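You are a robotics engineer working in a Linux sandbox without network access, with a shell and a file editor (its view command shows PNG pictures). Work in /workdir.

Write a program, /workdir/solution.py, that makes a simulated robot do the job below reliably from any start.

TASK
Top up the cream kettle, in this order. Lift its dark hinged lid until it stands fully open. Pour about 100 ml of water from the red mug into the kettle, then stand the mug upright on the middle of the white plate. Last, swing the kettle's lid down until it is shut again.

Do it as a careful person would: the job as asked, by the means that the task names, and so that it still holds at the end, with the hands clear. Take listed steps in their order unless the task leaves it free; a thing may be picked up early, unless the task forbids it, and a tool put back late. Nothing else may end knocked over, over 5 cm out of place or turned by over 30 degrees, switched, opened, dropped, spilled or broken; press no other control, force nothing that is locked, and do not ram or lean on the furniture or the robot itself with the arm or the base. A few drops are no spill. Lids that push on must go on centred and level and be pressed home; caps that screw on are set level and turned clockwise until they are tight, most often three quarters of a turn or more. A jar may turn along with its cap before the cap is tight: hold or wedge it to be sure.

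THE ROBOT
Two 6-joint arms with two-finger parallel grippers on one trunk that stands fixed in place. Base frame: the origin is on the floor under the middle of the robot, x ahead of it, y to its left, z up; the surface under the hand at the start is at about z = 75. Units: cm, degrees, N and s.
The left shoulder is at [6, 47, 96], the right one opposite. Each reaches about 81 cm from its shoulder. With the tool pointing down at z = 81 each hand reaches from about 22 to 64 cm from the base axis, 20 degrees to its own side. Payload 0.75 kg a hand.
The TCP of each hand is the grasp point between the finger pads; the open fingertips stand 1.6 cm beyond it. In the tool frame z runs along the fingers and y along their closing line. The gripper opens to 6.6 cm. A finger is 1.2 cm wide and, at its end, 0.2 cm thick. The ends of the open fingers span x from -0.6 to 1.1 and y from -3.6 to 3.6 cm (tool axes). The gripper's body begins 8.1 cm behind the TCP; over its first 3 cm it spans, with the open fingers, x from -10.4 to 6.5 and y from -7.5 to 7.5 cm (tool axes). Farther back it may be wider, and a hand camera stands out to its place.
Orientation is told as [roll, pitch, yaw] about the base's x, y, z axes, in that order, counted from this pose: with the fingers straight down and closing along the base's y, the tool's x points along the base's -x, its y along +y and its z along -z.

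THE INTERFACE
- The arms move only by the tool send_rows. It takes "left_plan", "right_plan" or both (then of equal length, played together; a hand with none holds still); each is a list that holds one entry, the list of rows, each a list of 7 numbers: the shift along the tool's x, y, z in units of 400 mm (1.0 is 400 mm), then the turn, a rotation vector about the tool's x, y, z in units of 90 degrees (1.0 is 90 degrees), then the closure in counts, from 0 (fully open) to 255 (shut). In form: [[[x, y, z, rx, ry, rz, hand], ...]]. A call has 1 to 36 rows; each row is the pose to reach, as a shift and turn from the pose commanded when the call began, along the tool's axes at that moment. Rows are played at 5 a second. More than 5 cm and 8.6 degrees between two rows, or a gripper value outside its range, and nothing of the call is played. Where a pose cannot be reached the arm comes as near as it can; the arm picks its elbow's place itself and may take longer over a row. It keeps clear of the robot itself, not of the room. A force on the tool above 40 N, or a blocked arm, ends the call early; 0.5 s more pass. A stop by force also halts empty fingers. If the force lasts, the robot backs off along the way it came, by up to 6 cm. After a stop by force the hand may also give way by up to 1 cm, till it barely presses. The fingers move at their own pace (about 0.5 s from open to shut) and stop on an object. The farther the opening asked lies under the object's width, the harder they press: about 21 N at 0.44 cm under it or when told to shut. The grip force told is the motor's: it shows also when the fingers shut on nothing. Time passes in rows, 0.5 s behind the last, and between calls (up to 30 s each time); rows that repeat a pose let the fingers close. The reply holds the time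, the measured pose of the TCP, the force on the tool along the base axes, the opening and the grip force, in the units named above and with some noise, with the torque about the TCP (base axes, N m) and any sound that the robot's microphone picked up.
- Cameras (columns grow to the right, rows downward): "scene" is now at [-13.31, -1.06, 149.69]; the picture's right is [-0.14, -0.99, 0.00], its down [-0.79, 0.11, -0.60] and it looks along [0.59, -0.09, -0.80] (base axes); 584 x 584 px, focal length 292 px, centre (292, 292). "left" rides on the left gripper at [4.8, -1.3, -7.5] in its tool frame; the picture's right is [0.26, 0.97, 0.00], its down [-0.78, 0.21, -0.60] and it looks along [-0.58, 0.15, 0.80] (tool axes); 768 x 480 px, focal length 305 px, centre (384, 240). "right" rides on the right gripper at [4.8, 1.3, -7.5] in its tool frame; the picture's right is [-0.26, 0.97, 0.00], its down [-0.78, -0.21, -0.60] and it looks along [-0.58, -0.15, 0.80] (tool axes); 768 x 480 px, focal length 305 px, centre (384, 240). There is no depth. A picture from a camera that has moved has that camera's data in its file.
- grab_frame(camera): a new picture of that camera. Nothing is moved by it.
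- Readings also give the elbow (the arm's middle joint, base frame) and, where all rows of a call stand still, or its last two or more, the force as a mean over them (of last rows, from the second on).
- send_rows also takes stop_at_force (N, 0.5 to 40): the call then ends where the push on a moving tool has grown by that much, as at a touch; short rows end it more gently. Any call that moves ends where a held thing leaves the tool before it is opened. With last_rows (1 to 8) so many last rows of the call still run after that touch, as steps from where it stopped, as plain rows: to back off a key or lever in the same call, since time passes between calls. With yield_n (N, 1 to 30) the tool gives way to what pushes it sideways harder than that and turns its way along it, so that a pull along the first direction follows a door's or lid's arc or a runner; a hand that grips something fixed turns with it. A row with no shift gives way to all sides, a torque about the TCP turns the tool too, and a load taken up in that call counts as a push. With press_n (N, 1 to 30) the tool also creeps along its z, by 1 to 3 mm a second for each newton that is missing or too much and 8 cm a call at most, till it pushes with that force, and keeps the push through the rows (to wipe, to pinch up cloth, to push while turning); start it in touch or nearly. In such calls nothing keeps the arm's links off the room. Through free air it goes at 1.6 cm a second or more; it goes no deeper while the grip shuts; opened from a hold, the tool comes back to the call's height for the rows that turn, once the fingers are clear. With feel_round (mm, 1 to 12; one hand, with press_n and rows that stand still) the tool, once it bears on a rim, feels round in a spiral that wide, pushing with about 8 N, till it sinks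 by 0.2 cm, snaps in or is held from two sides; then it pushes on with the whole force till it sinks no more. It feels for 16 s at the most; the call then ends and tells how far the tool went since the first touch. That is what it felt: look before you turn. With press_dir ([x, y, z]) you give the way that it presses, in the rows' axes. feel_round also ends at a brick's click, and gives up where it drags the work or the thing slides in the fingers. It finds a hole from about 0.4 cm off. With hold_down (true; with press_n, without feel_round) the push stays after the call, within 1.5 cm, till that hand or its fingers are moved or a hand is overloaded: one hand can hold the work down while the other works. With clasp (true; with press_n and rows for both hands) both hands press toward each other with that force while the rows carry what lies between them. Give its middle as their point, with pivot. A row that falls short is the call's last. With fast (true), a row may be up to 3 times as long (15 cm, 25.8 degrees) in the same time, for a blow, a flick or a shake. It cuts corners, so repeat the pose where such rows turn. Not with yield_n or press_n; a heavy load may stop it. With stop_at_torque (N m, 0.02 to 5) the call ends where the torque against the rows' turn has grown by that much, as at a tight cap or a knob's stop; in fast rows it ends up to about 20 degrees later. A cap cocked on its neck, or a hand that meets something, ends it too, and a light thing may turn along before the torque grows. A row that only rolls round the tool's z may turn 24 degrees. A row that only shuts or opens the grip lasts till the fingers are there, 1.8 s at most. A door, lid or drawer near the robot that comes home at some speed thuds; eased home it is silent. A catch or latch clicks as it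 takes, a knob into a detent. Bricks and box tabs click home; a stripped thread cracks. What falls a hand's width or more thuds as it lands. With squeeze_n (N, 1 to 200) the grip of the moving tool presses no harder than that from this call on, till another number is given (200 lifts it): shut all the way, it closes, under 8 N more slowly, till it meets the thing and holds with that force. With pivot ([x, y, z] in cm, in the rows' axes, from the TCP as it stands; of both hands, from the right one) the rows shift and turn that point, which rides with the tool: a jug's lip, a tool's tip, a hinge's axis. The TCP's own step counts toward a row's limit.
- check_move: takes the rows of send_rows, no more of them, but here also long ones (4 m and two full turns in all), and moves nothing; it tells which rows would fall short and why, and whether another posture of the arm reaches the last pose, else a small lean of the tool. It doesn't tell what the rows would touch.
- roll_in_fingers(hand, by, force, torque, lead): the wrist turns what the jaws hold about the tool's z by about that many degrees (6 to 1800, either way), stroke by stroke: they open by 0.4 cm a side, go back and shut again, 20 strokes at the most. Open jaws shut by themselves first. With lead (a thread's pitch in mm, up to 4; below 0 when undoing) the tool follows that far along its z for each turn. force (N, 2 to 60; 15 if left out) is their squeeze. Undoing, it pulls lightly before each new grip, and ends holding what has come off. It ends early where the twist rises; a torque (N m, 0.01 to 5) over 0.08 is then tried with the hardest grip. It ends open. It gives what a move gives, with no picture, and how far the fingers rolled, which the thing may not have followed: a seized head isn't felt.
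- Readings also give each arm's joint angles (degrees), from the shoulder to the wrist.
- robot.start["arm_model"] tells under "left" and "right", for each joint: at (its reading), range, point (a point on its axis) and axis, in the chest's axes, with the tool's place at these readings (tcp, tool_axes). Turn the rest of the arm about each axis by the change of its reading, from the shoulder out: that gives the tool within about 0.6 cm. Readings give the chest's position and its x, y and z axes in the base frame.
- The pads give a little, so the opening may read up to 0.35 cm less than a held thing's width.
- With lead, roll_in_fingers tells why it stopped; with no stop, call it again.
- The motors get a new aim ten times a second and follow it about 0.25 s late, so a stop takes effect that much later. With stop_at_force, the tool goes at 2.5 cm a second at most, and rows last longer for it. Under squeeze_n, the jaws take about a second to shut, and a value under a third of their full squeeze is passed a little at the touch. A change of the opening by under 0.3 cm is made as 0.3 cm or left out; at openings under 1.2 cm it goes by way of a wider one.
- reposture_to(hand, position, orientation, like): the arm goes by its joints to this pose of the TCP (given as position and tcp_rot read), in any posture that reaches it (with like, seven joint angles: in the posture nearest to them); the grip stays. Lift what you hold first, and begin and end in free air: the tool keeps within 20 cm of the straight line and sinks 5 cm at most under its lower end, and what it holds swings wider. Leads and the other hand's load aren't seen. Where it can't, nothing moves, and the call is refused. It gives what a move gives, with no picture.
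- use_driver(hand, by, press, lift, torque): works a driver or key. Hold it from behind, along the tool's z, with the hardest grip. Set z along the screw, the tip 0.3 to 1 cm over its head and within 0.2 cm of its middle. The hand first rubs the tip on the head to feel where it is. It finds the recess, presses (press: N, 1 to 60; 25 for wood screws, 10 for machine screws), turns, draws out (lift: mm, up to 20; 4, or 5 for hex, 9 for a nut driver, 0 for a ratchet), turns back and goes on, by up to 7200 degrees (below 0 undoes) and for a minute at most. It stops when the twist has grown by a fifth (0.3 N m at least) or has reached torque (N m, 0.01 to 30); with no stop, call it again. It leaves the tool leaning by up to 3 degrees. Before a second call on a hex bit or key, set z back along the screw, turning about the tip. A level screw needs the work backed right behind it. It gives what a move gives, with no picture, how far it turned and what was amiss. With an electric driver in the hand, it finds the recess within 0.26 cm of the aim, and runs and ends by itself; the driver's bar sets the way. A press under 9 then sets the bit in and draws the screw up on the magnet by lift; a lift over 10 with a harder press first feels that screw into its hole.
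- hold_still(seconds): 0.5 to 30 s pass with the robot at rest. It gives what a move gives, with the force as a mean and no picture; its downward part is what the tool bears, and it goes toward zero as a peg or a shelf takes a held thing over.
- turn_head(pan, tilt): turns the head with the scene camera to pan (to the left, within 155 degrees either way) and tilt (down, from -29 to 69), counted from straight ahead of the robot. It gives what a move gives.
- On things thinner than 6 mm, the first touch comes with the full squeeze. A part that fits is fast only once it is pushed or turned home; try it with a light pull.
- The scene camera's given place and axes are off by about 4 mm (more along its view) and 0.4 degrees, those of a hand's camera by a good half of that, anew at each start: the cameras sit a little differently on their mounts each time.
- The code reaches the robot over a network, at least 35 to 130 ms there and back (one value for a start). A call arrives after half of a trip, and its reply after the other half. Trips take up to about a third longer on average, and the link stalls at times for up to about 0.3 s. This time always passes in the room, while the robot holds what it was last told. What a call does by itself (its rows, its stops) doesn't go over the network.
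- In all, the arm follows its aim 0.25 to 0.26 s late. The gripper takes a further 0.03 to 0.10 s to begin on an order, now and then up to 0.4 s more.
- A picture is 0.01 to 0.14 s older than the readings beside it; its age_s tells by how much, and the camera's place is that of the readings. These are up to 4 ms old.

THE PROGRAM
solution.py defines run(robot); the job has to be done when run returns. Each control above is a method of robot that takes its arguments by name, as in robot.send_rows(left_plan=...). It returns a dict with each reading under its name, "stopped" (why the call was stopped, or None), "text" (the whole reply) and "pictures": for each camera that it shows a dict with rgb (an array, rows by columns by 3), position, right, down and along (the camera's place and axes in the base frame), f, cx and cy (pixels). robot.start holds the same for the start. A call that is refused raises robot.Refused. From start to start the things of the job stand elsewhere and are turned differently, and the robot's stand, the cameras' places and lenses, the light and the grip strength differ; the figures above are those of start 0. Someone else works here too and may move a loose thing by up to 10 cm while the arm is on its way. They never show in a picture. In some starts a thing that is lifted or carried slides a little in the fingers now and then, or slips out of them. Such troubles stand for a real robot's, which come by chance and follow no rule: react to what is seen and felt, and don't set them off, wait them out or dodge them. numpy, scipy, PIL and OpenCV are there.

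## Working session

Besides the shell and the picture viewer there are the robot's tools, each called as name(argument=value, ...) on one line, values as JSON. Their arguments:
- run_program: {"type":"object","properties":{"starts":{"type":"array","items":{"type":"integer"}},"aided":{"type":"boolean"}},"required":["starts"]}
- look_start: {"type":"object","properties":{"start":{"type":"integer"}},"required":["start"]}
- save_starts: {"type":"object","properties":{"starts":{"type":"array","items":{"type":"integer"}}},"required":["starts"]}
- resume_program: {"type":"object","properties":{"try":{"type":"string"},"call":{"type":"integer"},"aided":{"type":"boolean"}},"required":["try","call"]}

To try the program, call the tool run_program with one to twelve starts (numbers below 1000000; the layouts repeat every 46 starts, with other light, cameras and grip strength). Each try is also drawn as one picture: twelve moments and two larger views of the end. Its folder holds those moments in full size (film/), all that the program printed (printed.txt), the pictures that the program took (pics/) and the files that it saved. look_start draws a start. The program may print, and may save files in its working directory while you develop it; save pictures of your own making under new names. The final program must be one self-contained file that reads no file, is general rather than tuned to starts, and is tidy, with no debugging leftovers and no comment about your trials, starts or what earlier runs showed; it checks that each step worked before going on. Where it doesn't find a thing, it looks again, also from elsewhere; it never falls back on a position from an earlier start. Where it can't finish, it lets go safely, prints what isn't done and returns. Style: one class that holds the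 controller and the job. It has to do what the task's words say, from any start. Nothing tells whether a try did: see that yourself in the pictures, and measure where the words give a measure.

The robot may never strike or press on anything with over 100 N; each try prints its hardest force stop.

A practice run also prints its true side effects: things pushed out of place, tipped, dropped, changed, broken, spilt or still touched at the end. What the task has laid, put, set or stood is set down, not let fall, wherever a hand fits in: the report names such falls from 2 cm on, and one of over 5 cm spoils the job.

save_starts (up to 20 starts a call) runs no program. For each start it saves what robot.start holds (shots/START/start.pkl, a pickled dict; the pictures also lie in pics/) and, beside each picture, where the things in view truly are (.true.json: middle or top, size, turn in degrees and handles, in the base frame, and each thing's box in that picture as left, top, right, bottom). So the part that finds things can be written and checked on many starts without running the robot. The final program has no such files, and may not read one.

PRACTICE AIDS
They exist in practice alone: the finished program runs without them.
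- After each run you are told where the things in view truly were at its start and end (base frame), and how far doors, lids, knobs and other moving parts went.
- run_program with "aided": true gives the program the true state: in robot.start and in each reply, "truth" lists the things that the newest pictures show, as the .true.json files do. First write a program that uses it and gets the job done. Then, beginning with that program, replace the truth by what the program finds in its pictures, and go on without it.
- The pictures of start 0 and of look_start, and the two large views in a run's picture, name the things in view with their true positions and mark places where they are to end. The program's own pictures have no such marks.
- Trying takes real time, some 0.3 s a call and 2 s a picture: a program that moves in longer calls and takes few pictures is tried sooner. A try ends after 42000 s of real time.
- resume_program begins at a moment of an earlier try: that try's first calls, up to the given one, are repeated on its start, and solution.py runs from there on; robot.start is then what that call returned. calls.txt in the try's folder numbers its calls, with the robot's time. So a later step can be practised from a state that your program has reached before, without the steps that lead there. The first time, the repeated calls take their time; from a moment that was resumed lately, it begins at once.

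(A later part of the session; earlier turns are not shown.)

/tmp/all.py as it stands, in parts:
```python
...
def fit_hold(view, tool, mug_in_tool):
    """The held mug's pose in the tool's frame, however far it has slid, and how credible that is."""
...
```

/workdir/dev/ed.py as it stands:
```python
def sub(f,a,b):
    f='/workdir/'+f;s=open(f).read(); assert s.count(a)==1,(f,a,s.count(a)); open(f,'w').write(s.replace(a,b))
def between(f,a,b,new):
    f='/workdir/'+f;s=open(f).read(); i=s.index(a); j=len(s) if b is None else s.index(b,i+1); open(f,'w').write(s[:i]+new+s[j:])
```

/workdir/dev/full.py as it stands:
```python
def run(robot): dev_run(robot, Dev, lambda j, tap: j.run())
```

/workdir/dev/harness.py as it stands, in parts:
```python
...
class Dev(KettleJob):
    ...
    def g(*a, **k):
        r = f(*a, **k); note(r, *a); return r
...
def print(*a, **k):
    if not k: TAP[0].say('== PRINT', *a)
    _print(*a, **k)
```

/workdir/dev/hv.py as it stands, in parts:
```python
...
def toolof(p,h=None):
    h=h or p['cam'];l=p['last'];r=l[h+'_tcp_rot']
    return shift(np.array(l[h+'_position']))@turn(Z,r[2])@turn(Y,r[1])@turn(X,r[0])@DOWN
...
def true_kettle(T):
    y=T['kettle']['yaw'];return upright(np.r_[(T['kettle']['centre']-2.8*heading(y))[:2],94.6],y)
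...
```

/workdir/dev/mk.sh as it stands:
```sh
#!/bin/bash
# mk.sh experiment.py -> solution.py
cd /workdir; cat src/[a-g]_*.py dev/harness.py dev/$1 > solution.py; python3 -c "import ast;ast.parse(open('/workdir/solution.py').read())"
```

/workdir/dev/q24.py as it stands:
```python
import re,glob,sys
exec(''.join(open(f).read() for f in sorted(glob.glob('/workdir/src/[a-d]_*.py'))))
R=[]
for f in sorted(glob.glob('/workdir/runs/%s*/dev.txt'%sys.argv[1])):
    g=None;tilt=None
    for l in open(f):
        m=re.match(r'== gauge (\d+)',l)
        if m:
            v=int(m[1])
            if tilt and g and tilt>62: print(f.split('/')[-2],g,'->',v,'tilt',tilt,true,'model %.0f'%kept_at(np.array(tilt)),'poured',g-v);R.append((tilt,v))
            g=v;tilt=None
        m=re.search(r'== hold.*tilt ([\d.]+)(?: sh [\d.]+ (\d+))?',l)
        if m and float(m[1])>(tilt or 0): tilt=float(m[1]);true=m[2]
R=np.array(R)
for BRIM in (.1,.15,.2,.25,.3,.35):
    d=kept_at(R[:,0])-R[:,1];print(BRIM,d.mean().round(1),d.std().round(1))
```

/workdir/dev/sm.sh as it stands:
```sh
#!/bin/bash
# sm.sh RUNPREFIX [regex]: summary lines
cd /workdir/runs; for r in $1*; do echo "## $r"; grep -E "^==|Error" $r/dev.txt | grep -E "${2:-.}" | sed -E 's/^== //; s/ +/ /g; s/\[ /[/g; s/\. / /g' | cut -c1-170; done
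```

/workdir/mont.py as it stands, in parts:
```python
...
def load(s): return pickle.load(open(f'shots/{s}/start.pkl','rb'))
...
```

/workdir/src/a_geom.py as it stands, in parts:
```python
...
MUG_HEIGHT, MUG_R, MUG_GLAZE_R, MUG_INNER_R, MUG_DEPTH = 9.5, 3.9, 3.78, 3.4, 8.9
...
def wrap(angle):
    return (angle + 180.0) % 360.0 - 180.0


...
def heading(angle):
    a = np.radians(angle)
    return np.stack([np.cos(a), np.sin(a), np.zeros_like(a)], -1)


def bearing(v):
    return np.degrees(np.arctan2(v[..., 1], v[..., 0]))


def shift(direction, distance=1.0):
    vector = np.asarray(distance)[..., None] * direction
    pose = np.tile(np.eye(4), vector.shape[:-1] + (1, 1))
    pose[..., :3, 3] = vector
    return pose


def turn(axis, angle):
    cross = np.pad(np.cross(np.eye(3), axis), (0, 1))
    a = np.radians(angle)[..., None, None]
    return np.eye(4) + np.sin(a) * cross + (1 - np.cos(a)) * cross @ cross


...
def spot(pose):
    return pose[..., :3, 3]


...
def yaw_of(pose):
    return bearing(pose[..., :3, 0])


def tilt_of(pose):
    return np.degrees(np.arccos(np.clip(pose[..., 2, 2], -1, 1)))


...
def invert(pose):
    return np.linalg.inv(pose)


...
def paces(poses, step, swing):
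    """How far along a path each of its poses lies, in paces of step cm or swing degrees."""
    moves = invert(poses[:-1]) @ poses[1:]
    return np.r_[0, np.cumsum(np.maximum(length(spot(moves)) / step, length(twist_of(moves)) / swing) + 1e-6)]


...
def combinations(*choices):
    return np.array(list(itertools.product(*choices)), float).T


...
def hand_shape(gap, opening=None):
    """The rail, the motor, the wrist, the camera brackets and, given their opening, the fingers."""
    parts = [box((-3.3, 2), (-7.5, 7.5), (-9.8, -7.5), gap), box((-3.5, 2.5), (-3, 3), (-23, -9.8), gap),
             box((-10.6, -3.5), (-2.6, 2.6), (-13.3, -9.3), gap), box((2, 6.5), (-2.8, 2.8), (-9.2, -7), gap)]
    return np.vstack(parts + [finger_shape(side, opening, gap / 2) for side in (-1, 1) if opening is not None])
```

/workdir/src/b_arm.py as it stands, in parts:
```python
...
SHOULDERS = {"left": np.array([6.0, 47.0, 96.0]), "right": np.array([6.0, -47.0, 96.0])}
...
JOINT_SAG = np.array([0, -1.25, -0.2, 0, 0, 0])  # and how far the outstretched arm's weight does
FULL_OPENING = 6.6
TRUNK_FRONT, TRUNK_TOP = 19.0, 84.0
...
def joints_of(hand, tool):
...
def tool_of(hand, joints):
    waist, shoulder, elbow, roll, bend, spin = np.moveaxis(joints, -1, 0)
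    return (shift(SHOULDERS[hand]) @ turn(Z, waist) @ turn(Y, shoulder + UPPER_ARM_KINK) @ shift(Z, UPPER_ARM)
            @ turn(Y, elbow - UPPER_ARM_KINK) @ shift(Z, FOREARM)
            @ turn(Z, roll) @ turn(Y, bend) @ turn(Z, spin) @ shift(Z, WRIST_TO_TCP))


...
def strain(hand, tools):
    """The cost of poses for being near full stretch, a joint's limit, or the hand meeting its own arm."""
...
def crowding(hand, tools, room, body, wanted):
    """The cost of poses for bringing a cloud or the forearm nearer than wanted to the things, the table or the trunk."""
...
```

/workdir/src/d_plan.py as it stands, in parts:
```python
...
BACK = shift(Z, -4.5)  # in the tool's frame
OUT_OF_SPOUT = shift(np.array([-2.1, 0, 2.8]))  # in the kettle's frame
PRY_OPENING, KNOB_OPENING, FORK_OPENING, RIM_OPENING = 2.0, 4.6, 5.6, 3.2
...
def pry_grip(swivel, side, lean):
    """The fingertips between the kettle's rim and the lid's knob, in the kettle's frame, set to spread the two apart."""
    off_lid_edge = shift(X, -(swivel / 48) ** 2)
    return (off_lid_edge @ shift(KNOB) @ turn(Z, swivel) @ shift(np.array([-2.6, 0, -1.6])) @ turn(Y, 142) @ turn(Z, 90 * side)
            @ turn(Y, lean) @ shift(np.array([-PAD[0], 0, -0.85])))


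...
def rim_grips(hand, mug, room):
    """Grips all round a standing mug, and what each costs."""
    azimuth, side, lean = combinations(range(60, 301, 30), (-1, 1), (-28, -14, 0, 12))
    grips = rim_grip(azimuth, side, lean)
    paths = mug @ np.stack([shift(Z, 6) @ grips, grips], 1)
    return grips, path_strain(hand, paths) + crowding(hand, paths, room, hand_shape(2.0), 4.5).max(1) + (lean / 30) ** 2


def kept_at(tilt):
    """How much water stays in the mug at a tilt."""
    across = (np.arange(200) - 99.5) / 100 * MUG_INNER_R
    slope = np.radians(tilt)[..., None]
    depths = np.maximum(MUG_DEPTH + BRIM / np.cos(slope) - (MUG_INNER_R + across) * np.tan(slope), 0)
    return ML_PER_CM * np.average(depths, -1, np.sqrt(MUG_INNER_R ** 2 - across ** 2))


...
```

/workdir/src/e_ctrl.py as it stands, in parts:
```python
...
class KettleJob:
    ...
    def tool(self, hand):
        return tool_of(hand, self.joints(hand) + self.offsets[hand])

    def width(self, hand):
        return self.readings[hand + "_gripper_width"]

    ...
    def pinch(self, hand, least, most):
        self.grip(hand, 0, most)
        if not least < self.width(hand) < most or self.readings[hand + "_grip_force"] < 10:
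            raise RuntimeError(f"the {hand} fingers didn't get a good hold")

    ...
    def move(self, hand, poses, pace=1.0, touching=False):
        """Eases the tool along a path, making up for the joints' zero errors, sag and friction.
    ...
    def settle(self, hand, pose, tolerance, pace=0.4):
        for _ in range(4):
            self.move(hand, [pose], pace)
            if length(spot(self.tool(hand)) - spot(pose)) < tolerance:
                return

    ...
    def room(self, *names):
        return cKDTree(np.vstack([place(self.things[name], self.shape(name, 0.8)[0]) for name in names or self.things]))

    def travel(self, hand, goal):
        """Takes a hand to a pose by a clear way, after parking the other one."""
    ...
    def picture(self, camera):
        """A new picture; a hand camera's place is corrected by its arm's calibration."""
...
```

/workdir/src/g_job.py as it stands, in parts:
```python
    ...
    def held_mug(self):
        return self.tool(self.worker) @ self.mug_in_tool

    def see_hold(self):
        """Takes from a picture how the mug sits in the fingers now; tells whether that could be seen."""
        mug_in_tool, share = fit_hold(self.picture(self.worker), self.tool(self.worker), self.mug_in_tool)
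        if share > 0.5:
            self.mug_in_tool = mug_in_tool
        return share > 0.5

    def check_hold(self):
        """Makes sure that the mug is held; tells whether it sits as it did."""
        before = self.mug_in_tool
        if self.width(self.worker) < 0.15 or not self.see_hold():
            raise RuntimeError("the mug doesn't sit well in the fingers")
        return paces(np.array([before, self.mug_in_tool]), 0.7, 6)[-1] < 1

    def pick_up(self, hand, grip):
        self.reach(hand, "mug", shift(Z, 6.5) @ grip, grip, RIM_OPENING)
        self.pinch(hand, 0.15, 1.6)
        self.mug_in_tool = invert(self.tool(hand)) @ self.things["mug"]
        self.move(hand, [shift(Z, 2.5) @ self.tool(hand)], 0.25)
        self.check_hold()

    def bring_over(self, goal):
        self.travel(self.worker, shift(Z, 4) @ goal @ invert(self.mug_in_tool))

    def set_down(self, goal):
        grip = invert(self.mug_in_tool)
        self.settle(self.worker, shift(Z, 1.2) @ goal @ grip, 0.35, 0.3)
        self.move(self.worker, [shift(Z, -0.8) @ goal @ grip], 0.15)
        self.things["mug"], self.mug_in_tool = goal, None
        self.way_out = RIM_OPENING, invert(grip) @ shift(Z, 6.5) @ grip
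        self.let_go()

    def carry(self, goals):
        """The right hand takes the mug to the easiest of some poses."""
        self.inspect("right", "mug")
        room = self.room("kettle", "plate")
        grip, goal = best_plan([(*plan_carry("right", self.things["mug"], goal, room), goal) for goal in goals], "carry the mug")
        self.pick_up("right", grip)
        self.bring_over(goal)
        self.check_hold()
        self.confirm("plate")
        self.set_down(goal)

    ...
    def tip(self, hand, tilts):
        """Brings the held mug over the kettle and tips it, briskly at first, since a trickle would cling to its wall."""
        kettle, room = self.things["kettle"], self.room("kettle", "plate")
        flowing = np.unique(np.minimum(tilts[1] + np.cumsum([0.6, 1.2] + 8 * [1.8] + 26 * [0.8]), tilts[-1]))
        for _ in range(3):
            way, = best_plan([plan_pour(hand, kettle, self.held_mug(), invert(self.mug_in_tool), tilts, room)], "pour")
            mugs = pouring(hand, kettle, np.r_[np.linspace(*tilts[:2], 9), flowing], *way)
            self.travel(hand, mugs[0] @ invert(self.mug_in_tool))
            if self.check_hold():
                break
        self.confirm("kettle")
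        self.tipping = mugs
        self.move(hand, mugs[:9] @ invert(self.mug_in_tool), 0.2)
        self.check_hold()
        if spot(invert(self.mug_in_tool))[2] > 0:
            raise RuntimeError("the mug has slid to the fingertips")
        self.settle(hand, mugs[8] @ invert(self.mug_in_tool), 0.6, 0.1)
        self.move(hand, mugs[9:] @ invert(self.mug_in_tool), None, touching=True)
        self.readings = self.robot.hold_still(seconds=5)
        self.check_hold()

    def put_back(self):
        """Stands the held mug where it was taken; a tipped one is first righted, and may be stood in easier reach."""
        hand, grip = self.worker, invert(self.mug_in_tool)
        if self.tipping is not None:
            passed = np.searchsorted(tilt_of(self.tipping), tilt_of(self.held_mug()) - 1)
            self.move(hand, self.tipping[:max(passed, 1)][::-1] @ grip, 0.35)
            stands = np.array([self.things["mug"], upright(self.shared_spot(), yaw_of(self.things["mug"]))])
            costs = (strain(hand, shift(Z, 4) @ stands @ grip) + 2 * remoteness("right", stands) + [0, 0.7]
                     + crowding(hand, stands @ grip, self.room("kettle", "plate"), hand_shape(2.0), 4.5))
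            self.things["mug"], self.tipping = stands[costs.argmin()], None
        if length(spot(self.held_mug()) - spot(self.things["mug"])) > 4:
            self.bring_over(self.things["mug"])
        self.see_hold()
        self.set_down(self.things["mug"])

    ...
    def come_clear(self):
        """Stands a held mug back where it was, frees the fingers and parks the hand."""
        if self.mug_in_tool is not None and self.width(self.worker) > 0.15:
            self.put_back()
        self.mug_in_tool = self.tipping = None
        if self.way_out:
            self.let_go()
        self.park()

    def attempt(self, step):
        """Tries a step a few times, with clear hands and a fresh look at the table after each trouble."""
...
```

```bash
cd /workdir/dev; cat > _e.py <<'E'
from ed import *
sub('src/d_plan.py','def kept_at(tilt):','''def on_edge(mug, toward, tilt):
    """A standing mug tipped toward a heading over the edge of its foot."""
    foot = spot(mug) + MUG_R * heading(toward) - MUG_HEIGHT * Z
    return shift(foot) @ turn(heading(toward + 90), tilt) @ shift(-foot) @ mug


def kept_at(tilt):''')
between('src/g_job.py','    def see_hold','    def pick_up','''    def by_fingertips(self):
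        """Whether the mug has slid so far that the fingers may fail to keep it from swinging."""
        return spot(invert(self.mug_in_tool))[2] > 0

    def see_hold(self):
        """Takes from a picture how the mug sits in the fingers now; tells whether that could be seen."""
        if self.width(self.worker) < EMPTY_OPENING:
            raise RuntimeError("the mug has slipped out")
        mug_in_tool, share = fit_hold(self.picture(self.worker), self.tool(self.worker), self.mug_in_tool)
        if share > 0.5:
            self.mug_in_tool = mug_in_tool
        return share > 0.5

    def check_hold(self):
        """Makes sure that the mug is held well; tells whether it sits as it did."""
        before = self.mug_in_tool
        if not self.see_hold() or self.by_fingertips():
            raise RuntimeError("the mug doesn't sit well in the fingers")
        return paces(np.array([before, self.mug_in_tool]), 0.7, 6)[-1] < 1

''')
between('src/g_job.py','    def bring_over','        self.things["mug"], self.mug_in_tool = goal','''    def bring_over(self, goal):
        """Carries the mug to just above a pose; held by the fingertips, it is left to hang beneath them."""
        hand, grip, tilts = self.worker, invert(self.mug_in_tool), np.array([0, 10, 20]) * self.by_fingertips()
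        tools = shift(Z, 4) @ on_edge(goal, bearing(spot(goal) - spot(goal @ grip)), tilts) @ grip
        costs = strain(hand, tools) + crowding(hand, tools, self.room("kettle", "plate"), hand_shape(2.0), 4.5) - tilts / 10
        self.travel(hand, tools[costs.argmin()])

    def set_down(self, goal):
        """Lowers the mug as it hangs, rights it once its foot bears, and lets go."""
        self.see_hold()
        grip, held = invert(self.mug_in_tool), self.held_mug()
        touching = on_edge(goal, bearing(held[:3, 2]), tilt_of(held)) @ grip
        self.settle(self.worker, shift(Z, 1.2) @ touching, 0.35, 0.3)
        self.move(self.worker, [shift(Z, -0.4) @ touching, shift(Z, -0.8) @ goal @ grip], 0.15)
''')
sub('src/g_job.py','''        self.bring_over(goal)
        self.check_hold()
''','''        self.bring_over(goal)
''')
sub('src/g_job.py','''        if spot(invert(self.mug_in_tool))[2] > 0:
            raise RuntimeError("the mug has slid to the fingertips")
''','')
sub('src/g_job.py','''seconds=5)
        self.check_hold()''','''seconds=5)
        self.see_hold()''')
sub('src/g_job.py','''        self.see_hold()
        self.set_down(self.things["mug"])''','''        self.set_down(self.things["mug"])''')
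sub('src/g_job.py','self.pinch(hand, 0.15, 1.6)','self.pinch(hand, EMPTY_OPENING, 1.6)')
sub('src/g_job.py','self.width(self.worker) > 0.15','self.width(self.worker) > EMPTY_OPENING')
sub('src/b_arm.py','FULL_OPENING = 6.6','FULL_OPENING, EMPTY_OPENING = 6.6, 0.15')
E
python3 _e.py; cat > r10.py <<'E'

def body(j, tap):
    j.overview=j.picture('scene')
    j.see_hold()
    j.attempt(j.come_clear)
E
python3 res.py 041_start61 114 r10.py
```

```text
(no output)
```

resume_program(try="041_start61", call=114, aided=true)

```text
start 61: the program ran to its end; ended at 396 s after 11 calls; force stops 0; side effects: none; picture: runs/042_start61/film.png
truly, at the start (base frame, cm): kettle lid middle [38.2, 10.4, 94.9], turned to -0.0 degrees (shut 0.0, open 82.0); mug middle [31.1, -25.4, 79.7], turned 171.0 degrees; kettle middle [38.7, 13.2, 84.8], turned 82.0 degrees; side plate middle [30.6, -43.8, 76.1], turned 169.0 degrees
truly, at the end (base frame, cm): kettle lid middle [38.9, 15.5, 100.6], turned to 81.9 degrees (shut 0.0, open 82.0); mug middle [32.5, -24.2, 79.7], turned 139.0 degrees; kettle middle [38.7, 13.3, 84.8], turned 83.0 degrees; side plate middle [30.6, -43.8, 76.1], turned 169.0 degrees; lid middle [52.0, 37.0, 85.3], turned -80.0 degrees; teaspoon middle [30.0, 65.0, 75.7], turned -90.0 degrees; dial middle [50.0, 74.5, 79.8], turned to 0.0 degrees (shut 0.0, open 355.0); choc spread jar middle [52.0, 37.0, 80.5], turned -80.0 degrees; kitchen timer middle [50.0, 74.5, 76.7], turned -75.0 degrees
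truly, parts that move: kettle lid turns from 0 (shut) to 82 (open) degrees: -0 at the start, -0 to 82 on the way, 81.9 at the end; dial turns from 0 (shut) to 355 (open) degrees: 0 at the start, 0 to 0 on the way, 0 at the end
```

```bash
cd /workdir/runs; grep -vE "PIC|sight" 042*/dev.txt | sed -E 's/\| lid.* M /M /; s/ +/ /g' | cut -c1-150
```

```text
== hold 1.3 [-30.5 4.2] w 0.37 tilt 28.6 sh 0.81 28 err [-0.3 1. 0. ]
3 bring_over>travel>move r t 368.3 [ 44.1 -15.4 98.1] e [ 0.9 -1.1 0.5] F [12 19 -4] w 0.44 M [42.7,-13.8,90.6] 176.0 20 
4 bring_over>travel>move r t 372.5 [ 34.2 -25.8 92.4] e [ 1.2 -1.1 0.7] F [10 14 -8] w 0.37 M [32.4,-24.4,84.7] 144.0 26 
== hold 1.6 [-30.2 10.9] w 0.37 tilt 26.7 sh 0.87 26 err [-0.6 0.1 0.2]
6 set_down>settle>move r t 374.8 [ 35.2 -24.5 90.4] e [ 1.2 -1. 0.9] F [-10 -12 -5] w 0.37 M [33.7,-23.4,82.5] 137.0 26 
7 put_back>set_down>move r t 380.8 [ 33.1 -25.5 88.2] e [4.1 0.9 3.1] F [ 4 10 6] w 0.37 M [32.7,-23.8,80.6] 138.0 15 
8 put_back>set_down>move r t 386.7 [ 30.5 -26.6 86.6] e [ 1.5 -0.3 1.5] F [ 6 10 3] w 0.37 M [32.1,-24.3,79.9] 140.0 5 
9 set_down>let_go>grip r t 389.3 [ 30.3 -26.7 86.5] e [ 1.4 -0.3 1.3] F [4 6 1] w 3.22 M [32.5,-24.2,79.7] 139.0 0 
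10 set_down>let_go>move r t 391.4 [ 30.2 -26.9 93.1] e [ 1.2 -0.6 0.9] F [ 2 0 -9] w 3.22 M [32.5,-24.2,79.7] 139.0 0 
11 park>travel>move r t 396.4 [ 33.6 -58. 114.3] e [-0.9 -1.7 -0.7] F [-11 5 -12] w 3.22 M [32.5,-24.2,79.7] 139.0 0 
cpu 1.772450685
```

```bash
cd /workdir/dev; cat > _e.py <<'E'
from ed import *
sub('src/d_plan.py','OUT_OF_SPOUT =','''OVER_RIM = shift(Z, 7.5)  # in the mug's frame
OUT_OF_SPOUT =''')
sub('src/d_plan.py','shift(Z, 6) @ grips','OVER_RIM @ grips')
sub('src/g_job.py','"mug", shift(Z, 6.5) @ grip','"mug", OVER_RIM @ grip')
sub('src/g_job.py','invert(grip) @ shift(Z, 6.5) @ grip','invert(grip) @ OVER_RIM @ grip')
E
python3 _e.py; ./mk.sh full.py
```

```text
(no output)
```

run_program(starts=[73,74,76,78,79,102,107,113], aided=true)

```text
start 73: the program ran to its end; ended at 538 s after 197 calls; force stops 0; side effects: none; picture: runs/043_start73/film.png
truly, at the start (base frame, cm): kettle lid middle [46.1, 21.0, 94.9], turned to -0.0 degrees (shut 0.0, open 82.0); mug middle [28.8, -4.6, 79.7], turned 139.0 degrees; kettle middle [48.9, 20.8, 84.8], turned -3.0 degrees; side plate middle [31.7, -35.2, 76.1], turned -176.0 degrees; kettle switch middle [50.8, 11.1, 77.2], turned to -0.0 degrees (shut 0.0, open 14.0); lid middle [57.0, 37.0, 85.3], turned -80.0 degrees
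truly, at the end (base frame, cm): kettle lid middle [46.1, 21.0, 94.9], turned to -0.0 degrees (shut 0.0, open 82.0); mug middle [30.0, -34.2, 80.2], turned 141.0 degrees; kettle middle [48.9, 20.8, 84.8], turned -3.0 degrees; side plate middle [31.7, -35.2, 76.1], turned -176.0 degrees; teaspoon middle [35.0, 65.0, 75.7], turned -90.0 degrees; lid middle [57.0, 37.0, 85.3], turned -80.0 degrees; dial middle [55.0, 74.5, 79.8], turned to 0.0 degrees (shut 0.0, open 355.0)
truly, parts that move: kettle lid turns from 0 (shut) to 82 (open) degrees: -0 at the start, -0 to 82 on the way, -0 at the end; kettle switch turns from 0 (shut) to 14 (open) degrees: -0 at the start, -0 to -0 on the way, 0 at the end; dial turns from 0 (shut) to 355 (open) degrees: 0 at the start, 0 to 0 on the way, 0 at the end; kitchen scale tare button slides from 0 (shut) to 2 (open) mm: -0 at the start, -0 to -0 on the way, -0 at the end
poured about 103 ml
done

start 74: the program ran to its end; ended at 562 s after 197 calls; force stops 0; side effects: none; picture: runs/043_start74/film.png
truly, at the start (base frame, cm): kettle lid middle [54.5, 34.9, 94.9], turned to -0.0 degrees (shut 0.0, open 82.0); mug middle [41.8, 7.1, 79.7], turned 80.0 degrees; kettle middle [57.3, 34.2, 84.8], turned -13.0 degrees; side plate middle [37.6, -13.9, 76.1], turned 159.0 degrees
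truly, at the end (base frame, cm): kettle lid middle [54.5, 34.9, 94.9], turned to -0.0 degrees (shut 0.0, open 82.0); mug middle [38.7, -13.0, 80.2], turned 49.0 degrees; kettle middle [57.3, 34.2, 84.8], turned -13.0 degrees; side plate middle [37.6, -13.9, 76.1], turned 159.0 degrees; lid middle [62.0, 57.0, 85.3], turned -80.0 degrees; choc spread jar middle [62.0, 57.0, 80.5], turned -80.0 degrees
truly, parts that move: kettle lid turns from 0 (shut) to 82 (open) degrees: -0 at the start, -0 to 82 on the way, -0 at the end; kettle switch turns from 0 (shut) to 14 (open) degrees: -0 at the start, -0 to -0 on the way, 0 at the end; kitchen scale tare button slides from 0 (shut) to 2 (open) mm: -0 at the start, -0 to -0 on the way, -0 at the end
poured about 103 ml
done

start 76: the program ran to its end; ended at 656 s after 220 calls; force stops 0; side effects: none; picture: runs/043_start76/film.png
truly, at the start (base frame, cm): kettle lid middle [56.0, 27.2, 94.9], turned to -0.0 degrees (shut 0.0, open 82.0); mug middle [30.4, 3.1, 79.7], turned -93.0 degrees; kettle middle [55.4, 30.0, 84.8], turned 103.0 degrees; side plate middle [31.9, -20.8, 76.1], turned -54.0 degrees; teaspoon middle [35.0, 80.0, 75.7], turned -90.0 degrees
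truly, at the end (base frame, cm): kettle lid middle [55.8, 27.4, 94.9], turned to -0.0 degrees (shut 0.0, open 82.0); mug middle [32.5, -22.6, 80.2], turned -82.0 degrees; kettle middle [55.1, 30.1, 84.8], turned 105.0 degrees; side plate middle [31.9, -20.8, 76.1], turned -54.0 degrees; lid middle [57.0, 52.0, 85.3], turned -80.0 degrees; choc spread jar middle [57.0, 52.0, 80.5], turned -80.0 degrees
truly, parts that move: kettle lid turns from 0 (shut) to 82 (open) degrees: -0 at the start, -0 to 82 on the way, -0 at the end; kettle switch turns from 0 (shut) to 14 (open) degrees: -0 at the start, -0 to -0 on the way, 0 at the end
poured about 100 ml
done

start 78: the program ran to its end; ended at 649 s after 223 calls; force stops 0; side effects: none; picture: runs/043_start78/film.png
truly, at the start (base frame, cm): kettle lid middle [46.5, 36.1, 94.9], turned to -0.0 degrees (shut 0.0, open 82.0); mug middle [32.8, 1.2, 79.7], turned 140.0 degrees; kettle middle [43.7, 35.9, 84.8], turned -175.0 degrees; side plate middle [33.3, -22.8, 76.1], turned 140.0 degrees; lid middle [57.0, 52.0, 85.3], turned -80.0 degrees; kettle switch middle [40.5, 45.4, 77.2], turned to -0.0 degrees (shut 0.0, open 14.0); choc spread jar middle [57.0, 52.0, 80.5], turned -80.0 degrees
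truly, at the end (base frame, cm): kettle lid middle [46.4, 36.1, 94.9], turned to -0.0 degrees (shut 0.0, open 82.0); mug middle [33.5, -21.1, 80.2], turned 83.0 degrees; kettle middle [43.6, 36.0, 84.8], turned -177.0 degrees; side plate middle [33.3, -22.8, 76.1], turned 140.0 degrees; lid middle [57.0, 52.0, 85.3], turned -80.0 degrees; kettle switch middle [40.6, 45.5, 77.2], turned to 0.0 degrees (shut 0.0, open 14.0); choc spread jar middle [57.0, 52.0, 80.5], turned -80.0 degrees; teaspoon middle [35.0, 80.0, 75.7], turned -90.0 degrees
truly, parts that move: kettle lid turns from 0 (shut) to 82 (open) degrees: -0 at the start, -0 to 82 on the way, -0 at the end; kettle switch turns from 0 (shut) to 14 (open) degrees: -0 at the start, -0 to -0 on the way, 0 at the end; kitchen scale tare button slides from 0 (shut) to 2 (open) mm: -0 at the start, -0 to -0 on the way, -0 at the end; dial turns from 0 (shut) to 355 (open) degrees: 0 at the start, 0 to 0 on the way, 0 at the end
poured about 98 ml
done

start 79: the program ran to its end; ended at 634 s after 226 calls; force stops 0; side effects: none; picture: runs/043_start79/film.png
truly, at the start (base frame, cm): kettle lid middle [47.9, 14.3, 94.9], turned to -0.0 degrees (shut 0.0, open 82.0); mug middle [29.4, -14.2, 79.7], turned 45.0 degrees; kettle middle [48.5, 11.5, 84.8], turned -77.0 degrees; side plate middle [28.8, -37.5, 76.1], turned 15.0 degrees; teaspoon middle [30.0, 65.0, 75.7], turned -90.0 degrees; dial middle [50.0, 74.5, 79.8], turned to 0.0 degrees (shut 0.0, open 355.0)
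truly, at the end (base frame, cm): kettle lid middle [48.1, 14.4, 94.9], turned to -0.0 degrees (shut 0.0, open 82.0); mug middle [28.2, -35.4, 80.2], turned 104.0 degrees; kettle middle [48.7, 11.7, 84.8], turned -76.0 degrees; side plate middle [28.8, -37.5, 76.1], turned 15.0 degrees; lid middle [52.0, 37.0, 85.3], turned -80.0 degrees; teaspoon middle [30.0, 65.0, 75.7], turned -90.0 degrees; choc spread jar middle [52.0, 37.0, 80.5], turned -80.0 degrees; kitchen scale tare button middle [55.8, 49.9, 76.9], slid to -0.0 (shut 0.0, open 0.2); kitchen timer middle [50.0, 74.5, 76.7], turned -75.0 degrees
truly, parts that move: kettle lid turns from 0 (shut) to 82 (open) degrees: -0 at the start, -0 to 82 on the way, -0 at the end; dial turns from 0 (shut) to 355 (open) degrees: 0 at the start, 0 to 0 on the way, 0 at the end; kitchen scale tare button slides from 0 (shut) to 2 (open) mm: -0 at the start, -0 to -0 on the way, -0 at the end; kettle switch turns from 0 (shut) to 14 (open) degrees: -0 at the start, -0 to -0 on the way, 0 at the end
poured about 101 ml
done

start 102: the program ran to its end; ended at 845 s after 291 calls; force stops 0; side effects: none; picture: runs/043_start102/film.png
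truly, at the start (base frame, cm): kettle lid middle [61.9, 18.9, 94.9], turned to -0.0 degrees (shut 0.0, open 82.0); mug middle [37.5, -3.7, 79.7], turned -166.0 degrees; kettle middle [59.1, 18.6, 84.8], turned -173.0 degrees; side plate middle [33.9, -23.0, 76.1], turned -89.0 degrees
truly, at the end (base frame, cm): kettle lid middle [59.9, 19.3, 94.9], turned to -0.0 degrees (shut 0.0, open 82.0); mug middle [32.1, -23.5, 80.2], turned -168.0 degrees; kettle middle [57.1, 18.9, 84.8], turned -172.0 degrees; side plate middle [33.9, -23.0, 76.1], turned -89.0 degrees; lid middle [62.0, 47.0, 85.3], turned -80.0 degrees; teaspoon middle [40.0, 75.0, 75.7], turned -90.0 degrees
truly, parts that move: kettle lid turns from 0 (shut) to 82 (open) degrees: -0 at the start, -0 to 82 on the way, -0 at the end; kettle switch turns from 0 (shut) to 14 (open) degrees: -0 at the start, -0 to -0 on the way, 0 at the end; kitchen scale tare button slides from 0 (shut) to 2 (open) mm: -0 at the start, -0 to -0 on the way, -0 at the end; dial turns from 0 (shut) to 355 (open) degrees: 0 at the start, 0 to 0 on the way, 0 at the end
trouble: the left arm was stopped: stopped in row 24 (left hand): the held thing left the tool; the commanded pose is now the measured one
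trouble: the left arm was stopped: stopped in row 23 (left hand): the held thing left the tool; the commanded pose is now the measured one
poured about 103 ml
done

start 107: the program ran to its end; ended at 599 s after 197 calls; force stops 0; side effects: none; picture: runs/043_start107/film.png
truly, at the start (base frame, cm): kettle lid middle [38.2, 10.4, 94.9], turned to -0.0 degrees (shut 0.0, open 82.0); mug middle [31.1, -25.4, 79.7], turned 171.0 degrees; kettle middle [38.7, 13.2, 84.8], turned 82.0 degrees; side plate middle [30.6, -43.8, 76.1], turned 169.0 degrees
truly, at the end (base frame, cm): kettle lid middle [38.2, 10.7, 94.9], turned to -0.0 degrees (shut 0.0, open 82.0); mug middle [28.6, -42.9, 80.2], turned 159.0 degrees; kettle middle [38.6, 13.5, 84.8], turned 83.0 degrees; side plate middle [30.6, -43.8, 76.1], turned 169.0 degrees; lid middle [52.0, 37.0, 85.3], turned -80.0 degrees; teaspoon middle [30.0, 65.0, 75.7], turned -90.0 degrees; dial middle [50.0, 74.5, 79.8], turned to 0.0 degrees (shut 0.0, open 355.0); choc spread jar middle [52.0, 37.0, 80.5], turned -80.0 degrees; kitchen timer middle [50.0, 74.5, 76.7], turned -75.0 degrees
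truly, parts that move: kettle lid turns from 0 (shut) to 82 (open) degrees: -0 at the start, -0 to 82 on the way, -0 at the end; dial turns from 0 (shut) to 355 (open) degrees: 0 at the start, 0 to 0 on the way, 0 at the end; kettle switch turns from 0 (shut) to 14 (open) degrees: -0 at the start, -0 to -0 on the way, 0 at the end
poured about 103 ml
done

start 113: the program ran to its end; ended at 758 s after 258 calls; force stops 0; side effects: none; picture: runs/043_start113/film.png
truly, at the start (base frame, cm): kettle lid middle [57.3, 4.8, 94.9], turned to -0.0 degrees (shut 0.0, open 82.0); mug middle [36.6, -2.3, 79.7], turned 167.0 degrees; kettle middle [57.1, 7.6, 84.8], turned 96.0 degrees; side plate middle [31.7, -43.3, 76.1], turned 74.0 degrees; teaspoon middle [35.0, 60.0, 75.7], turned -90.0 degrees
truly, at the end (base frame, cm): kettle lid middle [57.2, 4.7, 94.9], turned to -0.0 degrees (shut 0.0, open 82.0); mug middle [31.4, -45.2, 80.2], turned -108.0 degrees; kettle middle [57.1, 7.4, 84.8], turned 94.0 degrees; side plate middle [31.7, -43.3, 76.1], turned 74.0 degrees; teaspoon middle [35.0, 60.0, 75.7], turned -90.0 degrees; lid middle [57.0, 32.0, 85.3], turned -80.0 degrees
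truly, parts that move: kettle lid turns from 0 (shut) to 82 (open) degrees: -0 at the start, -0 to 82 on the way, -0 at the end; dial turns from 0 (shut) to 355 (open) degrees: 0 at the start, 0 to 0 on the way, 0 at the end; kettle switch turns from 0 (shut) to 14 (open) degrees: 0 at the start, 0 to 0 on the way, 0 at the end
poured about 93 ml
done
```

```bash
cd /workdir/dev; python3 kl.py 043_start102 | cut -c1-190; ./sm.sh 043_start102 "plan (sw|fr|pr)|CAL"; grep -E "sight kettle" ../runs/043_start102/dev.txt | sed -E 's/ +/ /g' | sed -n '7,22p' | cut -c1-90; python3 q24.py 043 | head -9
```

```text
## 043_start102
36 open_lid>unlatch>grip l lid 0.0 K [  61.9   19.1 -174. ] 0 bel [ 0.6  0.  -0. ] 3 pad [-2.5 -1.3 -0.5] w 4.61 F [-6  2 13]  
50 ing_by_knob>pinch>grip l lid 0.0 K [  61.9   19.2 -173. ] 0 bel [ 0.5  0.1 -0.3] 0 pad [ 0.4  0.  -0.1] w 2.23 F [-9  4  0]  
52 lid>swing_by_knob>move l lid -0.0 K [  60.4   18.1 -171. ] 0 bel [ 2.   1.2 -0.3] -2 pad [7.8 0.2 4.3] w 1.92 F [-1  1 -1]  STOP
75 open_lid>unlatch>grip l lid -0.0 K [  60.4   18.6 -174. ] 0 bel [0.9 0.  0.1] 4 pad [-2.2 -1.2 -0.5] w 4.63 F [-8  0  7]  
89 ing_by_knob>pinch>grip l lid -0.0 K [  60.4   18.7 -173. ] 0 bel [ 0.6  0.2 -0.3] -1 pad [0.1 0.2 0.4] w 2.26 F [ 0 -1  6]  
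91 lid>swing_by_knob>move l lid -0.0 K [  60.2   19.3 -169. ] 0 bel [ 0.7 -0.4 -0.3] -5 pad [6.3 0.2 4.5] w 2.16 F [-2  2 -1]  STOP
113 open_lid>unlatch>grip l lid 3.9 K [  60.4   19.4 -170. ] 0 bel [ 0.4  0.2 -0. ] 1 pad [-2.9 -1.3 -1.1] w 4.63 F [ 6  1 12]  
127 ing_by_knob>pinch>grip l lid 3.0 K [  60.3   19.5 -169. ] 0 bel [ 0.5  0.1 -0. ] -2 pad [ 0.   0.1 -0.1] w 2.16 F [-9  5  0]  
129 lid>swing_by_knob>move l lid 82.0 K [  60.2   19.5 -169. ] 1 bel [ 0.6  0.1 -0. ] -2 pad [-0.3  0.3  0.4] w 2.14 F [ 7 -5  8]  
263 ing_by_knob>pinch>grip l lid 80.6 K [  60.1   19.5 -171. ] 0 bel [ 0.8  0.3 -0.1] -2 pad [0.3 0.3 0.3] w 2.11 F [ 2 -4  3]  
265 lid>swing_by_knob>move l lid 2.8 K [  60.3   19.3 -171. ] 1 bel [ 0.6  0.5 -0.1] -2 pad [ 0.2  0.4 -0.4] w 2.16 F [-29  11   0]  
266 ng_by_knob>let_go>grip l lid 2.9 K [  59.9   19.3 -172. ] 0 bel [ 1.   0.5 -0.1] -1 pad [-0.2  0.1 -0.2] w 4.56 F [-5  3  2]  
286 shut_lid>move l lid 1.8 K [  59.9   19.3 -172. ] 0 bel [ 0.5  0.1 -0.1] 1 pad [-1.4 -2.4 -0.6] w 0.0 F [14 -4 15]  
287 shut_lid>move l lid -0.0 K [  59.9   19.3 -172. ] 0 bel [ 0.5  0.1 -0.1] 1 pad [-1.4 -2.3 -0.6] w 0.0 F [11 -1 16] click 
288 shut_lid>move l lid -0.0 K [  59.9   19.3 -172. ] 0 bel [ 0.5  0.1 -0.1] 1 pad [-1.1 -2.4  0.9] w 0.0 F [-1  0 -8]  
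## 043_start102
plan free the lid 9.0 left
CAL left [0.19 0.2 -0.43 -0.25 0.51 -3.07] [-0.1 0.02 -0 ]
plan free the lid 7.7
plan swing the lid 1.0 left
plan swing the lid 1.0 [340 40 10.] swing_by_knob
plan free the lid 7.3 left
plan free the lid 6.6
plan swing the lid 0.7 left
plan swing the lid 0.6 [340 30 10.] swing_by_knob
plan free the lid 6.6 left
plan free the lid 5.8
plan swing the lid 0.5 left
plan swing the lid 0.5 [340 30 10.] swing_by_knob
CAL right [0.29 0.03 -0.64 -0.31 0.6 0.26] [0.07 0.08 0.03]
plan swing the lid 1.0 left
plan swing the lid 0.6 [340 30 10.] swing_by_knob
plan press the lid home 1.7 left
plan press the lid home 1.7
 sight kettle [ 0.53 0.13 -0.04] [ 0.1 0.1 -0.1] share 0.83
 sight kettle [ 0.57 0.2 -0.05] [0. 0.1 2.1] share 0.68
 sight kettle [ 0.52 0.13 -0.33] [ 0.1 -0.2 -0.3] share 0.82
 sight kettle [ 0.52 0.24 -0.26] [ 0.1 -0.1 -0.4] share 0.74
 sight kettle [0.43 0.56 0.04] [-0.1 0.5 -0.3] share 0.86
 sight kettle [0.93 0.46 0.06] [0. 0.1 1.1] share 0.62
 sight kettle [ 0.54 0.05 -0.34] [-0. -0.2 -0.4] share 0.83
 sight kettle [ 0.55 0.21 -0.29] [ 0. -0. -0.9] share 0.82
 sight kettle [ 0.5 0.23 -0.05] [ 0. 0.1 -0. ] share 0.71
 sight kettle None share 0.48
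 sight kettle [ 0.5 0.15 -0.06] [ 0. 0.1 -0.5] share 0.82
 sight kettle [ 0.52 0.22 -0.03] [-0. 0.3 -1. ] share 0.81
 sight kettle [0.46 0.24 0.05] [-0.1 -0.1 0.2] share 0.79
 sight kettle [0.41 0.21 0.06] [-0. -0. -3.1] share 0.82
 sight kettle [ 0.49 0.3 -0.07] [-0. -0.2 -3.5] share 0.88
 sight kettle [0.54 0.31 0.17] [-0.2 -0.1 -3.3] share 0.78
043_start102 127 -> 24 tilt 81.2 81 model 28 poured 103
043_start107 153 -> 51 tilt 73.6 73 model 58 poured 102
043_start113 136 -> 43 tilt 78.2 77 model 39 poured 93
043_start73 133 -> 30 tilt 80.2 80 model 32 poured 103
043_start74 144 -> 41 tilt 77.1 77 model 43 poured 103
043_start76 138 -> 37 tilt 78.9 79 model 36 poured 101
043_start78 143 -> 45 tilt 76.8 77 model 45 poured 98
043_start79 129 -> 27 tilt 80.5 81 model 30 poured 102
0.1 -4.8 3.1
```

View /workdir/runs/043_start102/film.png

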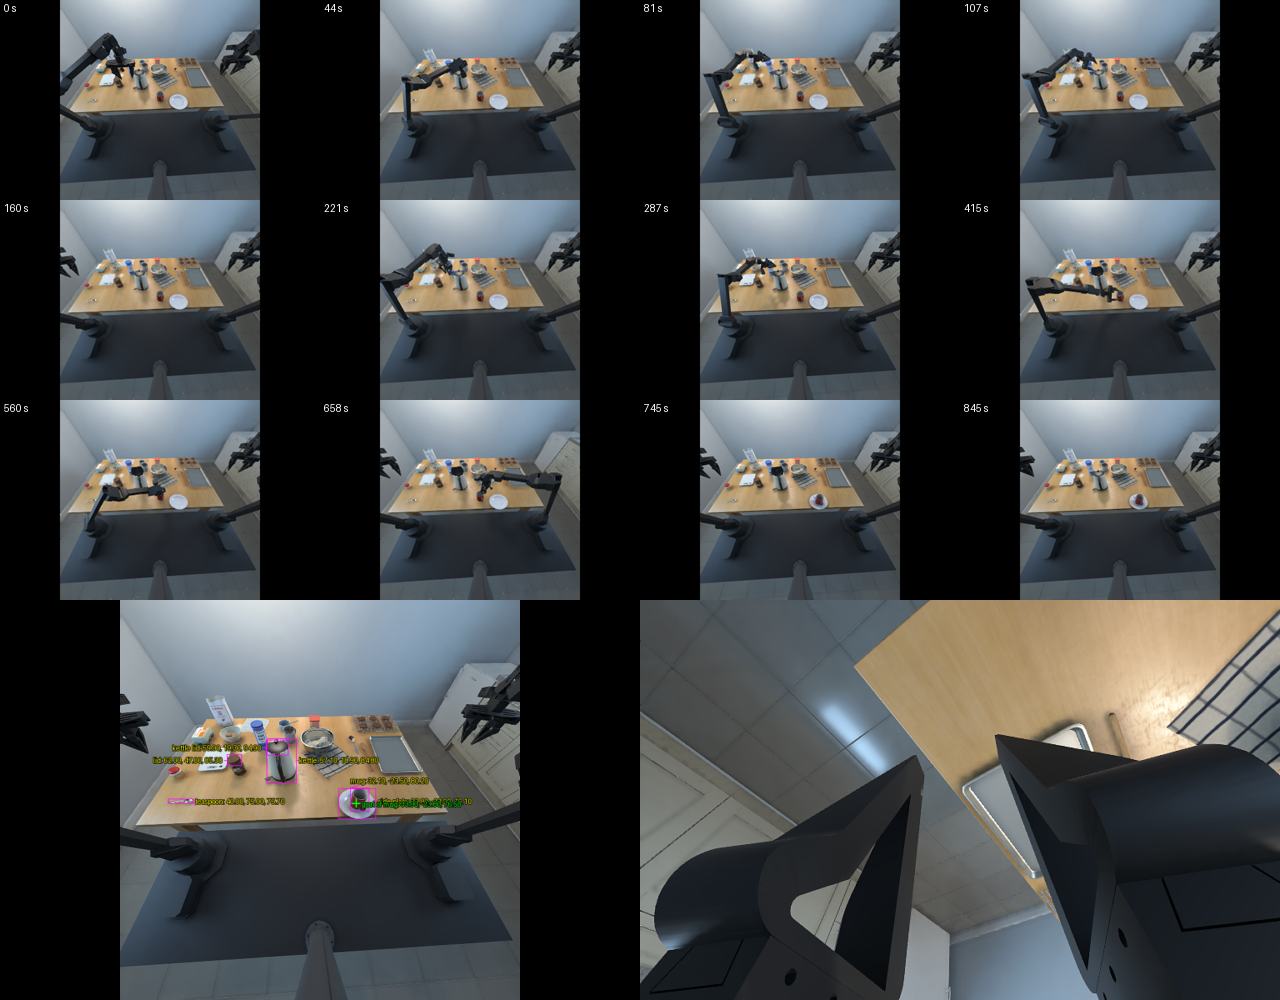

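```bash
cd /workdir/dev; cat kl.py; cat > q41.py <<'E'
# pry: believed hand error before / after the spread in the kettle frame, and the lid
from hv import *
import pickle
np.set_printoptions(precision=1,suppress=True,linewidth=230)
for f in sorted(sum((glob.glob(f'/workdir/runs/{p}*/log.pkl') for p in sys.argv[1:]),[])):
    L=pickle.load(open(f,'rb'));T={}
    for n,(t,x) in enumerate(L):
        for y in x.get('truth') or []: T[y['name']]=y
        x['T']=dict(T)
    for n,(t,x) in enumerate(L):
        if not t.endswith('unlatch>grip'): continue
        h=[h for h in SHOULDERS if h+'_plan' in x['args']][0];J=x['job'];K=J['things']['kettle'];g=invert(K)@J['aimed'][h]
        sw,sd,ln=combinations(range(-40,41,5),(-1,1),range(-70,71,5));G=pry_grip(sw,sd,ln);i=np.abs(G[:,:3,:3]-g[:3,:3]).sum((1,2)).argmin()
        e=[spot(invert(K)@tool_of(h,joints_of(h,toolof({'last':y},h))+J['offsets'][h]))-spot(g) for y in(L[n-1][1],x)]
        KT=true_kettle(L[n-1][1]['T']);m=n+1
        while 'let_go' not in L[m][0] and m<len(L)-1: m+=1
        print(f.split('/')[-2],h[0],'sw %d sd %d ln %d'%(sw[i],sd[i],ln[i]),'before',e[0],'after',e[1],'Kerr',spot(invert(KT)@K),'%.0f'%wrap(yaw_of(K)-yaw_of(KT)),'w',x[h+'_gripper_width'],'lid',x['T']['kettle lid']['now'],L[m][1]['T']['kettle lid']['now'],'lev',m-n-1)
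E
python3 q41.py 036 037 041 043 | sed -E 's/ +/ /g; s/\[ /[/g'
```

```text
# kl.py RUN : lid-related calls with the tool's pad relative to the true knob, in the lid's frame
from hv import *
for run in sys.argv[1:]:
    L=vt.log(run);T={};print('##',run);prev=None
    for n,(t,r) in enumerate(L):
        for x in r.get('truth') or []: T[x['name']]=x
        if n==0: continue
        J=r['job'];K=true_kettle(T);lid=T['kettle lid']['now']
        now=(*spot(K)[:2],yaw_of(K));moved=prev is not None and (length(np.subtract(now[:2],prev[:2]))>.25 or abs(wrap(now[2]-prev[2]))>1.5);prev=now
        h=[h for h in SHOULDERS if h+'_plan' in r['args']]
        if not h: continue
        h=h[0]
        if not(moved or any(w in t for w in('swing_by_knob>move','knob>pinch','unlatch>grip','unlatch>move','fork>move','shut_lid>move'))): continue
        tool=tool_of(h,joints_of(h,toolof({'last':r},h))+J['offsets'][h]);B=J['things']['kettle']
        pad=place(invert(B@lid_pose(lid))@tool,PAD[None])[0]-KNOB
        print(n,t[-22:],h[0],'lid',lid,'K',np.round(now,1),T['kettle']['tilt'],'bel',(spot(B)-spot(K)).round(1),round(wrap(yaw_of(B)-now[2])),'pad',pad.round(1),'w',r[h+'_gripper_width'],'F',np.round(r[h+'_force']).astype(int),r.get('heard') or '','STOP' if r['stopped'] else '')
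036_start56 l sw 40 sd -1 ln -55 before [-0.2 0.1 0.6] after [-0. 0.5 1. ] Kerr [-0.9 -0.6 -0.4] -1 w 3.15 lid 0.3 2.7 lev 1
036_start56 l sw 40 sd -1 ln -60 before [-0.2 -0.2 0.8] after [0. 0.4 1.2] Kerr [-0.7 -0.6 -0. ] -3 w 4.58 lid -0.0 -0.0 lev 0
036_start56 l sw 40 sd -1 ln -55 before [-0.2 -0.1 0.7] after [-0.1 0.2 1. ] Kerr [-1. -0.6 -0.3] -2 w 3.29 lid 0.2 2.9 lev 1
036_start56 l sw 30 sd -1 ln -65 before [-0. 0.1 0.4] after [0.2 0.4 1.2] Kerr [-0.8 -1. -0.1] -0 w 4.58 lid -0.0 -0.0 lev 0
037_start46 l sw 0 sd 1 ln -10 before [0.1 -0.1 0.1] after [-0.1 -0.1 1. ] Kerr [0.3 0.6 0.1] 4 w 4.79 lid 9.2 2.8 lev 0
037_start47 l sw 0 sd -1 ln 0 before [0. 0.2 0.1] after [0.5 0.1 0.7] Kerr [-0.5 0.3 0.1] -2 w 4.41 lid 9.9 2.9 lev 0
037_start50 l sw -10 sd -1 ln 35 before [0.1 0.1 -0.1] after [-0. 0.3 0.8] Kerr [-0.4 0.4 0.1] 5 w 4.83 lid 8.9 2.9 lev 0
037_start52 l sw -10 sd -1 ln 25 before [-0. -0. 0.] after [0.1 -0. 0.9] Kerr [-0.8 0.6 0.2] -2 w 4.76 lid 9.4 2.9 lev 0
037_start54 l sw 10 sd 1 ln 25 before [0.1 0. -0.1] after [0.3 0.1 1. ] Kerr [-0.2 -0.1 0.1] 4 w 4.54 lid 11.1 2.9 lev 0
037_start58 r sw 0 sd -1 ln 10 before [0.2 0. 0. ] after [0.2 -0.2 1.1] Kerr [0.2 0.3 -0.4] -1 w 4.58 lid 13.3 2.9 lev 0
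037_start60 l sw -5 sd -1 ln 20 before [0.2 0.1 0. ] after [0.2 0.1 1. ] Kerr [-0. -0.7 -0. ] -1 w 4.52 lid 10.6 2.9 lev 0
037_start62 l sw 0 sd -1 ln -10 before [0.1 -0. 0. ] after [0.2 0.1 0.9] Kerr [-0.7 -0.7 0.2] -3 w 4.46 lid 10.5 2.3 lev 0
037_start68 r sw 0 sd -1 ln 0 before [0.1 0. -0. ] after [0.2 -0.2 1. ] Kerr [-0.2 -0. 0. ] -1 w 4.42 lid 12.4 1.9 lev 0
037_start70 l sw 5 sd 1 ln 20 before [0.1 0.1 0.1] after [0.2 0.1 1. ] Kerr [-1.1 0.3 0. ] 2 w 4.6 lid 11.4 2.9 lev 0
041_start51 r sw 0 sd -1 ln 10 before [0. 0.1 0.1] after [-0.1 -0.3 1.1] Kerr [0.6 0.2 -0.3] 0 w 4.5 lid 12.8 2.8 lev 0
041_start58 r sw 0 sd -1 ln 10 before [0.1 0. 0.2] after [0.2 0. 1.2] Kerr [0. 0.4 -0.5] -1 w 4.61 lid 11.0 2.9 lev 0
041_start61 r sw 0 sd -1 ln 0 before [0. 0. 0.1] after [0.3 -0. 0.9] Kerr [1. 1.3 -0.3] 1 w 4.44 lid 10.4 2.9 lev 0
041_start63 l sw -10 sd -1 ln 30 before [0. -0. 0.1] after [0. 0. 0.7] Kerr [0.3 -0.1 0.4] 0 w 4.74 lid 6.7 2.9 lev 0
041_start64 r sw -10 sd -1 ln 40 before [0.3 0.2 0.2] after [0.1 -0.2 1.1] Kerr [-0.9 0.1 -0.3] 4 w 4.67 lid 13.3 2.8 lev 0
041_start65 l sw 10 sd 1 ln 25 before [0.1 -0. 0. ] after [-0.1 -0. 0.7] Kerr [-0.4 0.1 0.1] 1 w 4.76 lid 7.3 2.9 lev 0
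041_start69 l sw -10 sd -1 ln 30 before [0.1 0. 0.2] after [0. -0. 0.9] Kerr [-0.5 -0. -0. ] 1 w 4.78 lid 8.7 2.9 lev 0
041_start72 l sw 0 sd -1 ln -5 before [0.2 0. -0.1] after [0.2 0.1 0.7] Kerr [-1.5 -0.2 0.2] -3 w 4.64 lid 10.9 2.6 lev 0
043_start102 l sw 40 sd 1 ln 55 before [-0.3 -0. 0.6] after [0.1 0.5 1. ] Kerr [-0.6 -0. -0. ] 2 w 4.61 lid 0.0 0.0 lev 0
043_start102 l sw 35 sd 1 ln 55 before [0.1 0. 0.2] after [0.4 0.5 1. ] Kerr [-1. -0.3 0.1] 1 w 4.63 lid -0.0 -0.0 lev 0
043_start102 l sw 35 sd 1 ln 50 before [-0.1 0.2 0.4] after [-0.1 0.3 1.1] Kerr [-0.5 -0.1 -0. ] -0 w 4.63 lid 3.9 3.7 lev 0
043_start107 r sw 0 sd -1 ln 0 before [0.1 0.1 0.1] after [0.2 0. 1. ] Kerr [0.8 0.7 -0.3] -0 w 4.44 lid 12.5 2.1 lev 0
043_start113 r sw 0 sd -1 ln 35 before [0.2 0.1 0.1] after [0. -0.1 1.1] Kerr [0.2 -0.4 -0.4] 3 w 4.52 lid 12.8 2.9 lev 0
043_start73 l sw 0 sd 1 ln 0 before [0. 0. 0.] after [0.2 -0.1 1. ] Kerr [-0.2 0.5 -0.1] 2 w 4.62 lid 10.5 2.9 lev 0
043_start74 l sw 0 sd -1 ln 0 before [0.1 0.1 0.1] after [0.2 0.1 0.9] Kerr [-0.3 0.4 0.2] 0 w 4.62 lid 7.9 2.8 lev 0
043_start76 l sw -10 sd -1 ln 35 before [0.1 0. 0. ] after [0.1 -0. 1. ] Kerr [0.3 -0.1 0.2] -2 w 4.73 lid 9.8 2.9 lev 0
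043_start78 l sw 10 sd 1 ln 35 before [-0.1 -0.2 0. ] after [-0.1 -0.2 1. ] Kerr [-0.3 0.3 -0. ] 2 w 4.79 lid 9.3 2.8 lev 0
043_start79 l sw 0 sd -1 ln 0 before [0. 0. -0.1] after [0.1 0.2 0.9] Kerr [-0.3 -1. 0.1] -3 w 4.5 lid 8.3 2.9 lev 0
```

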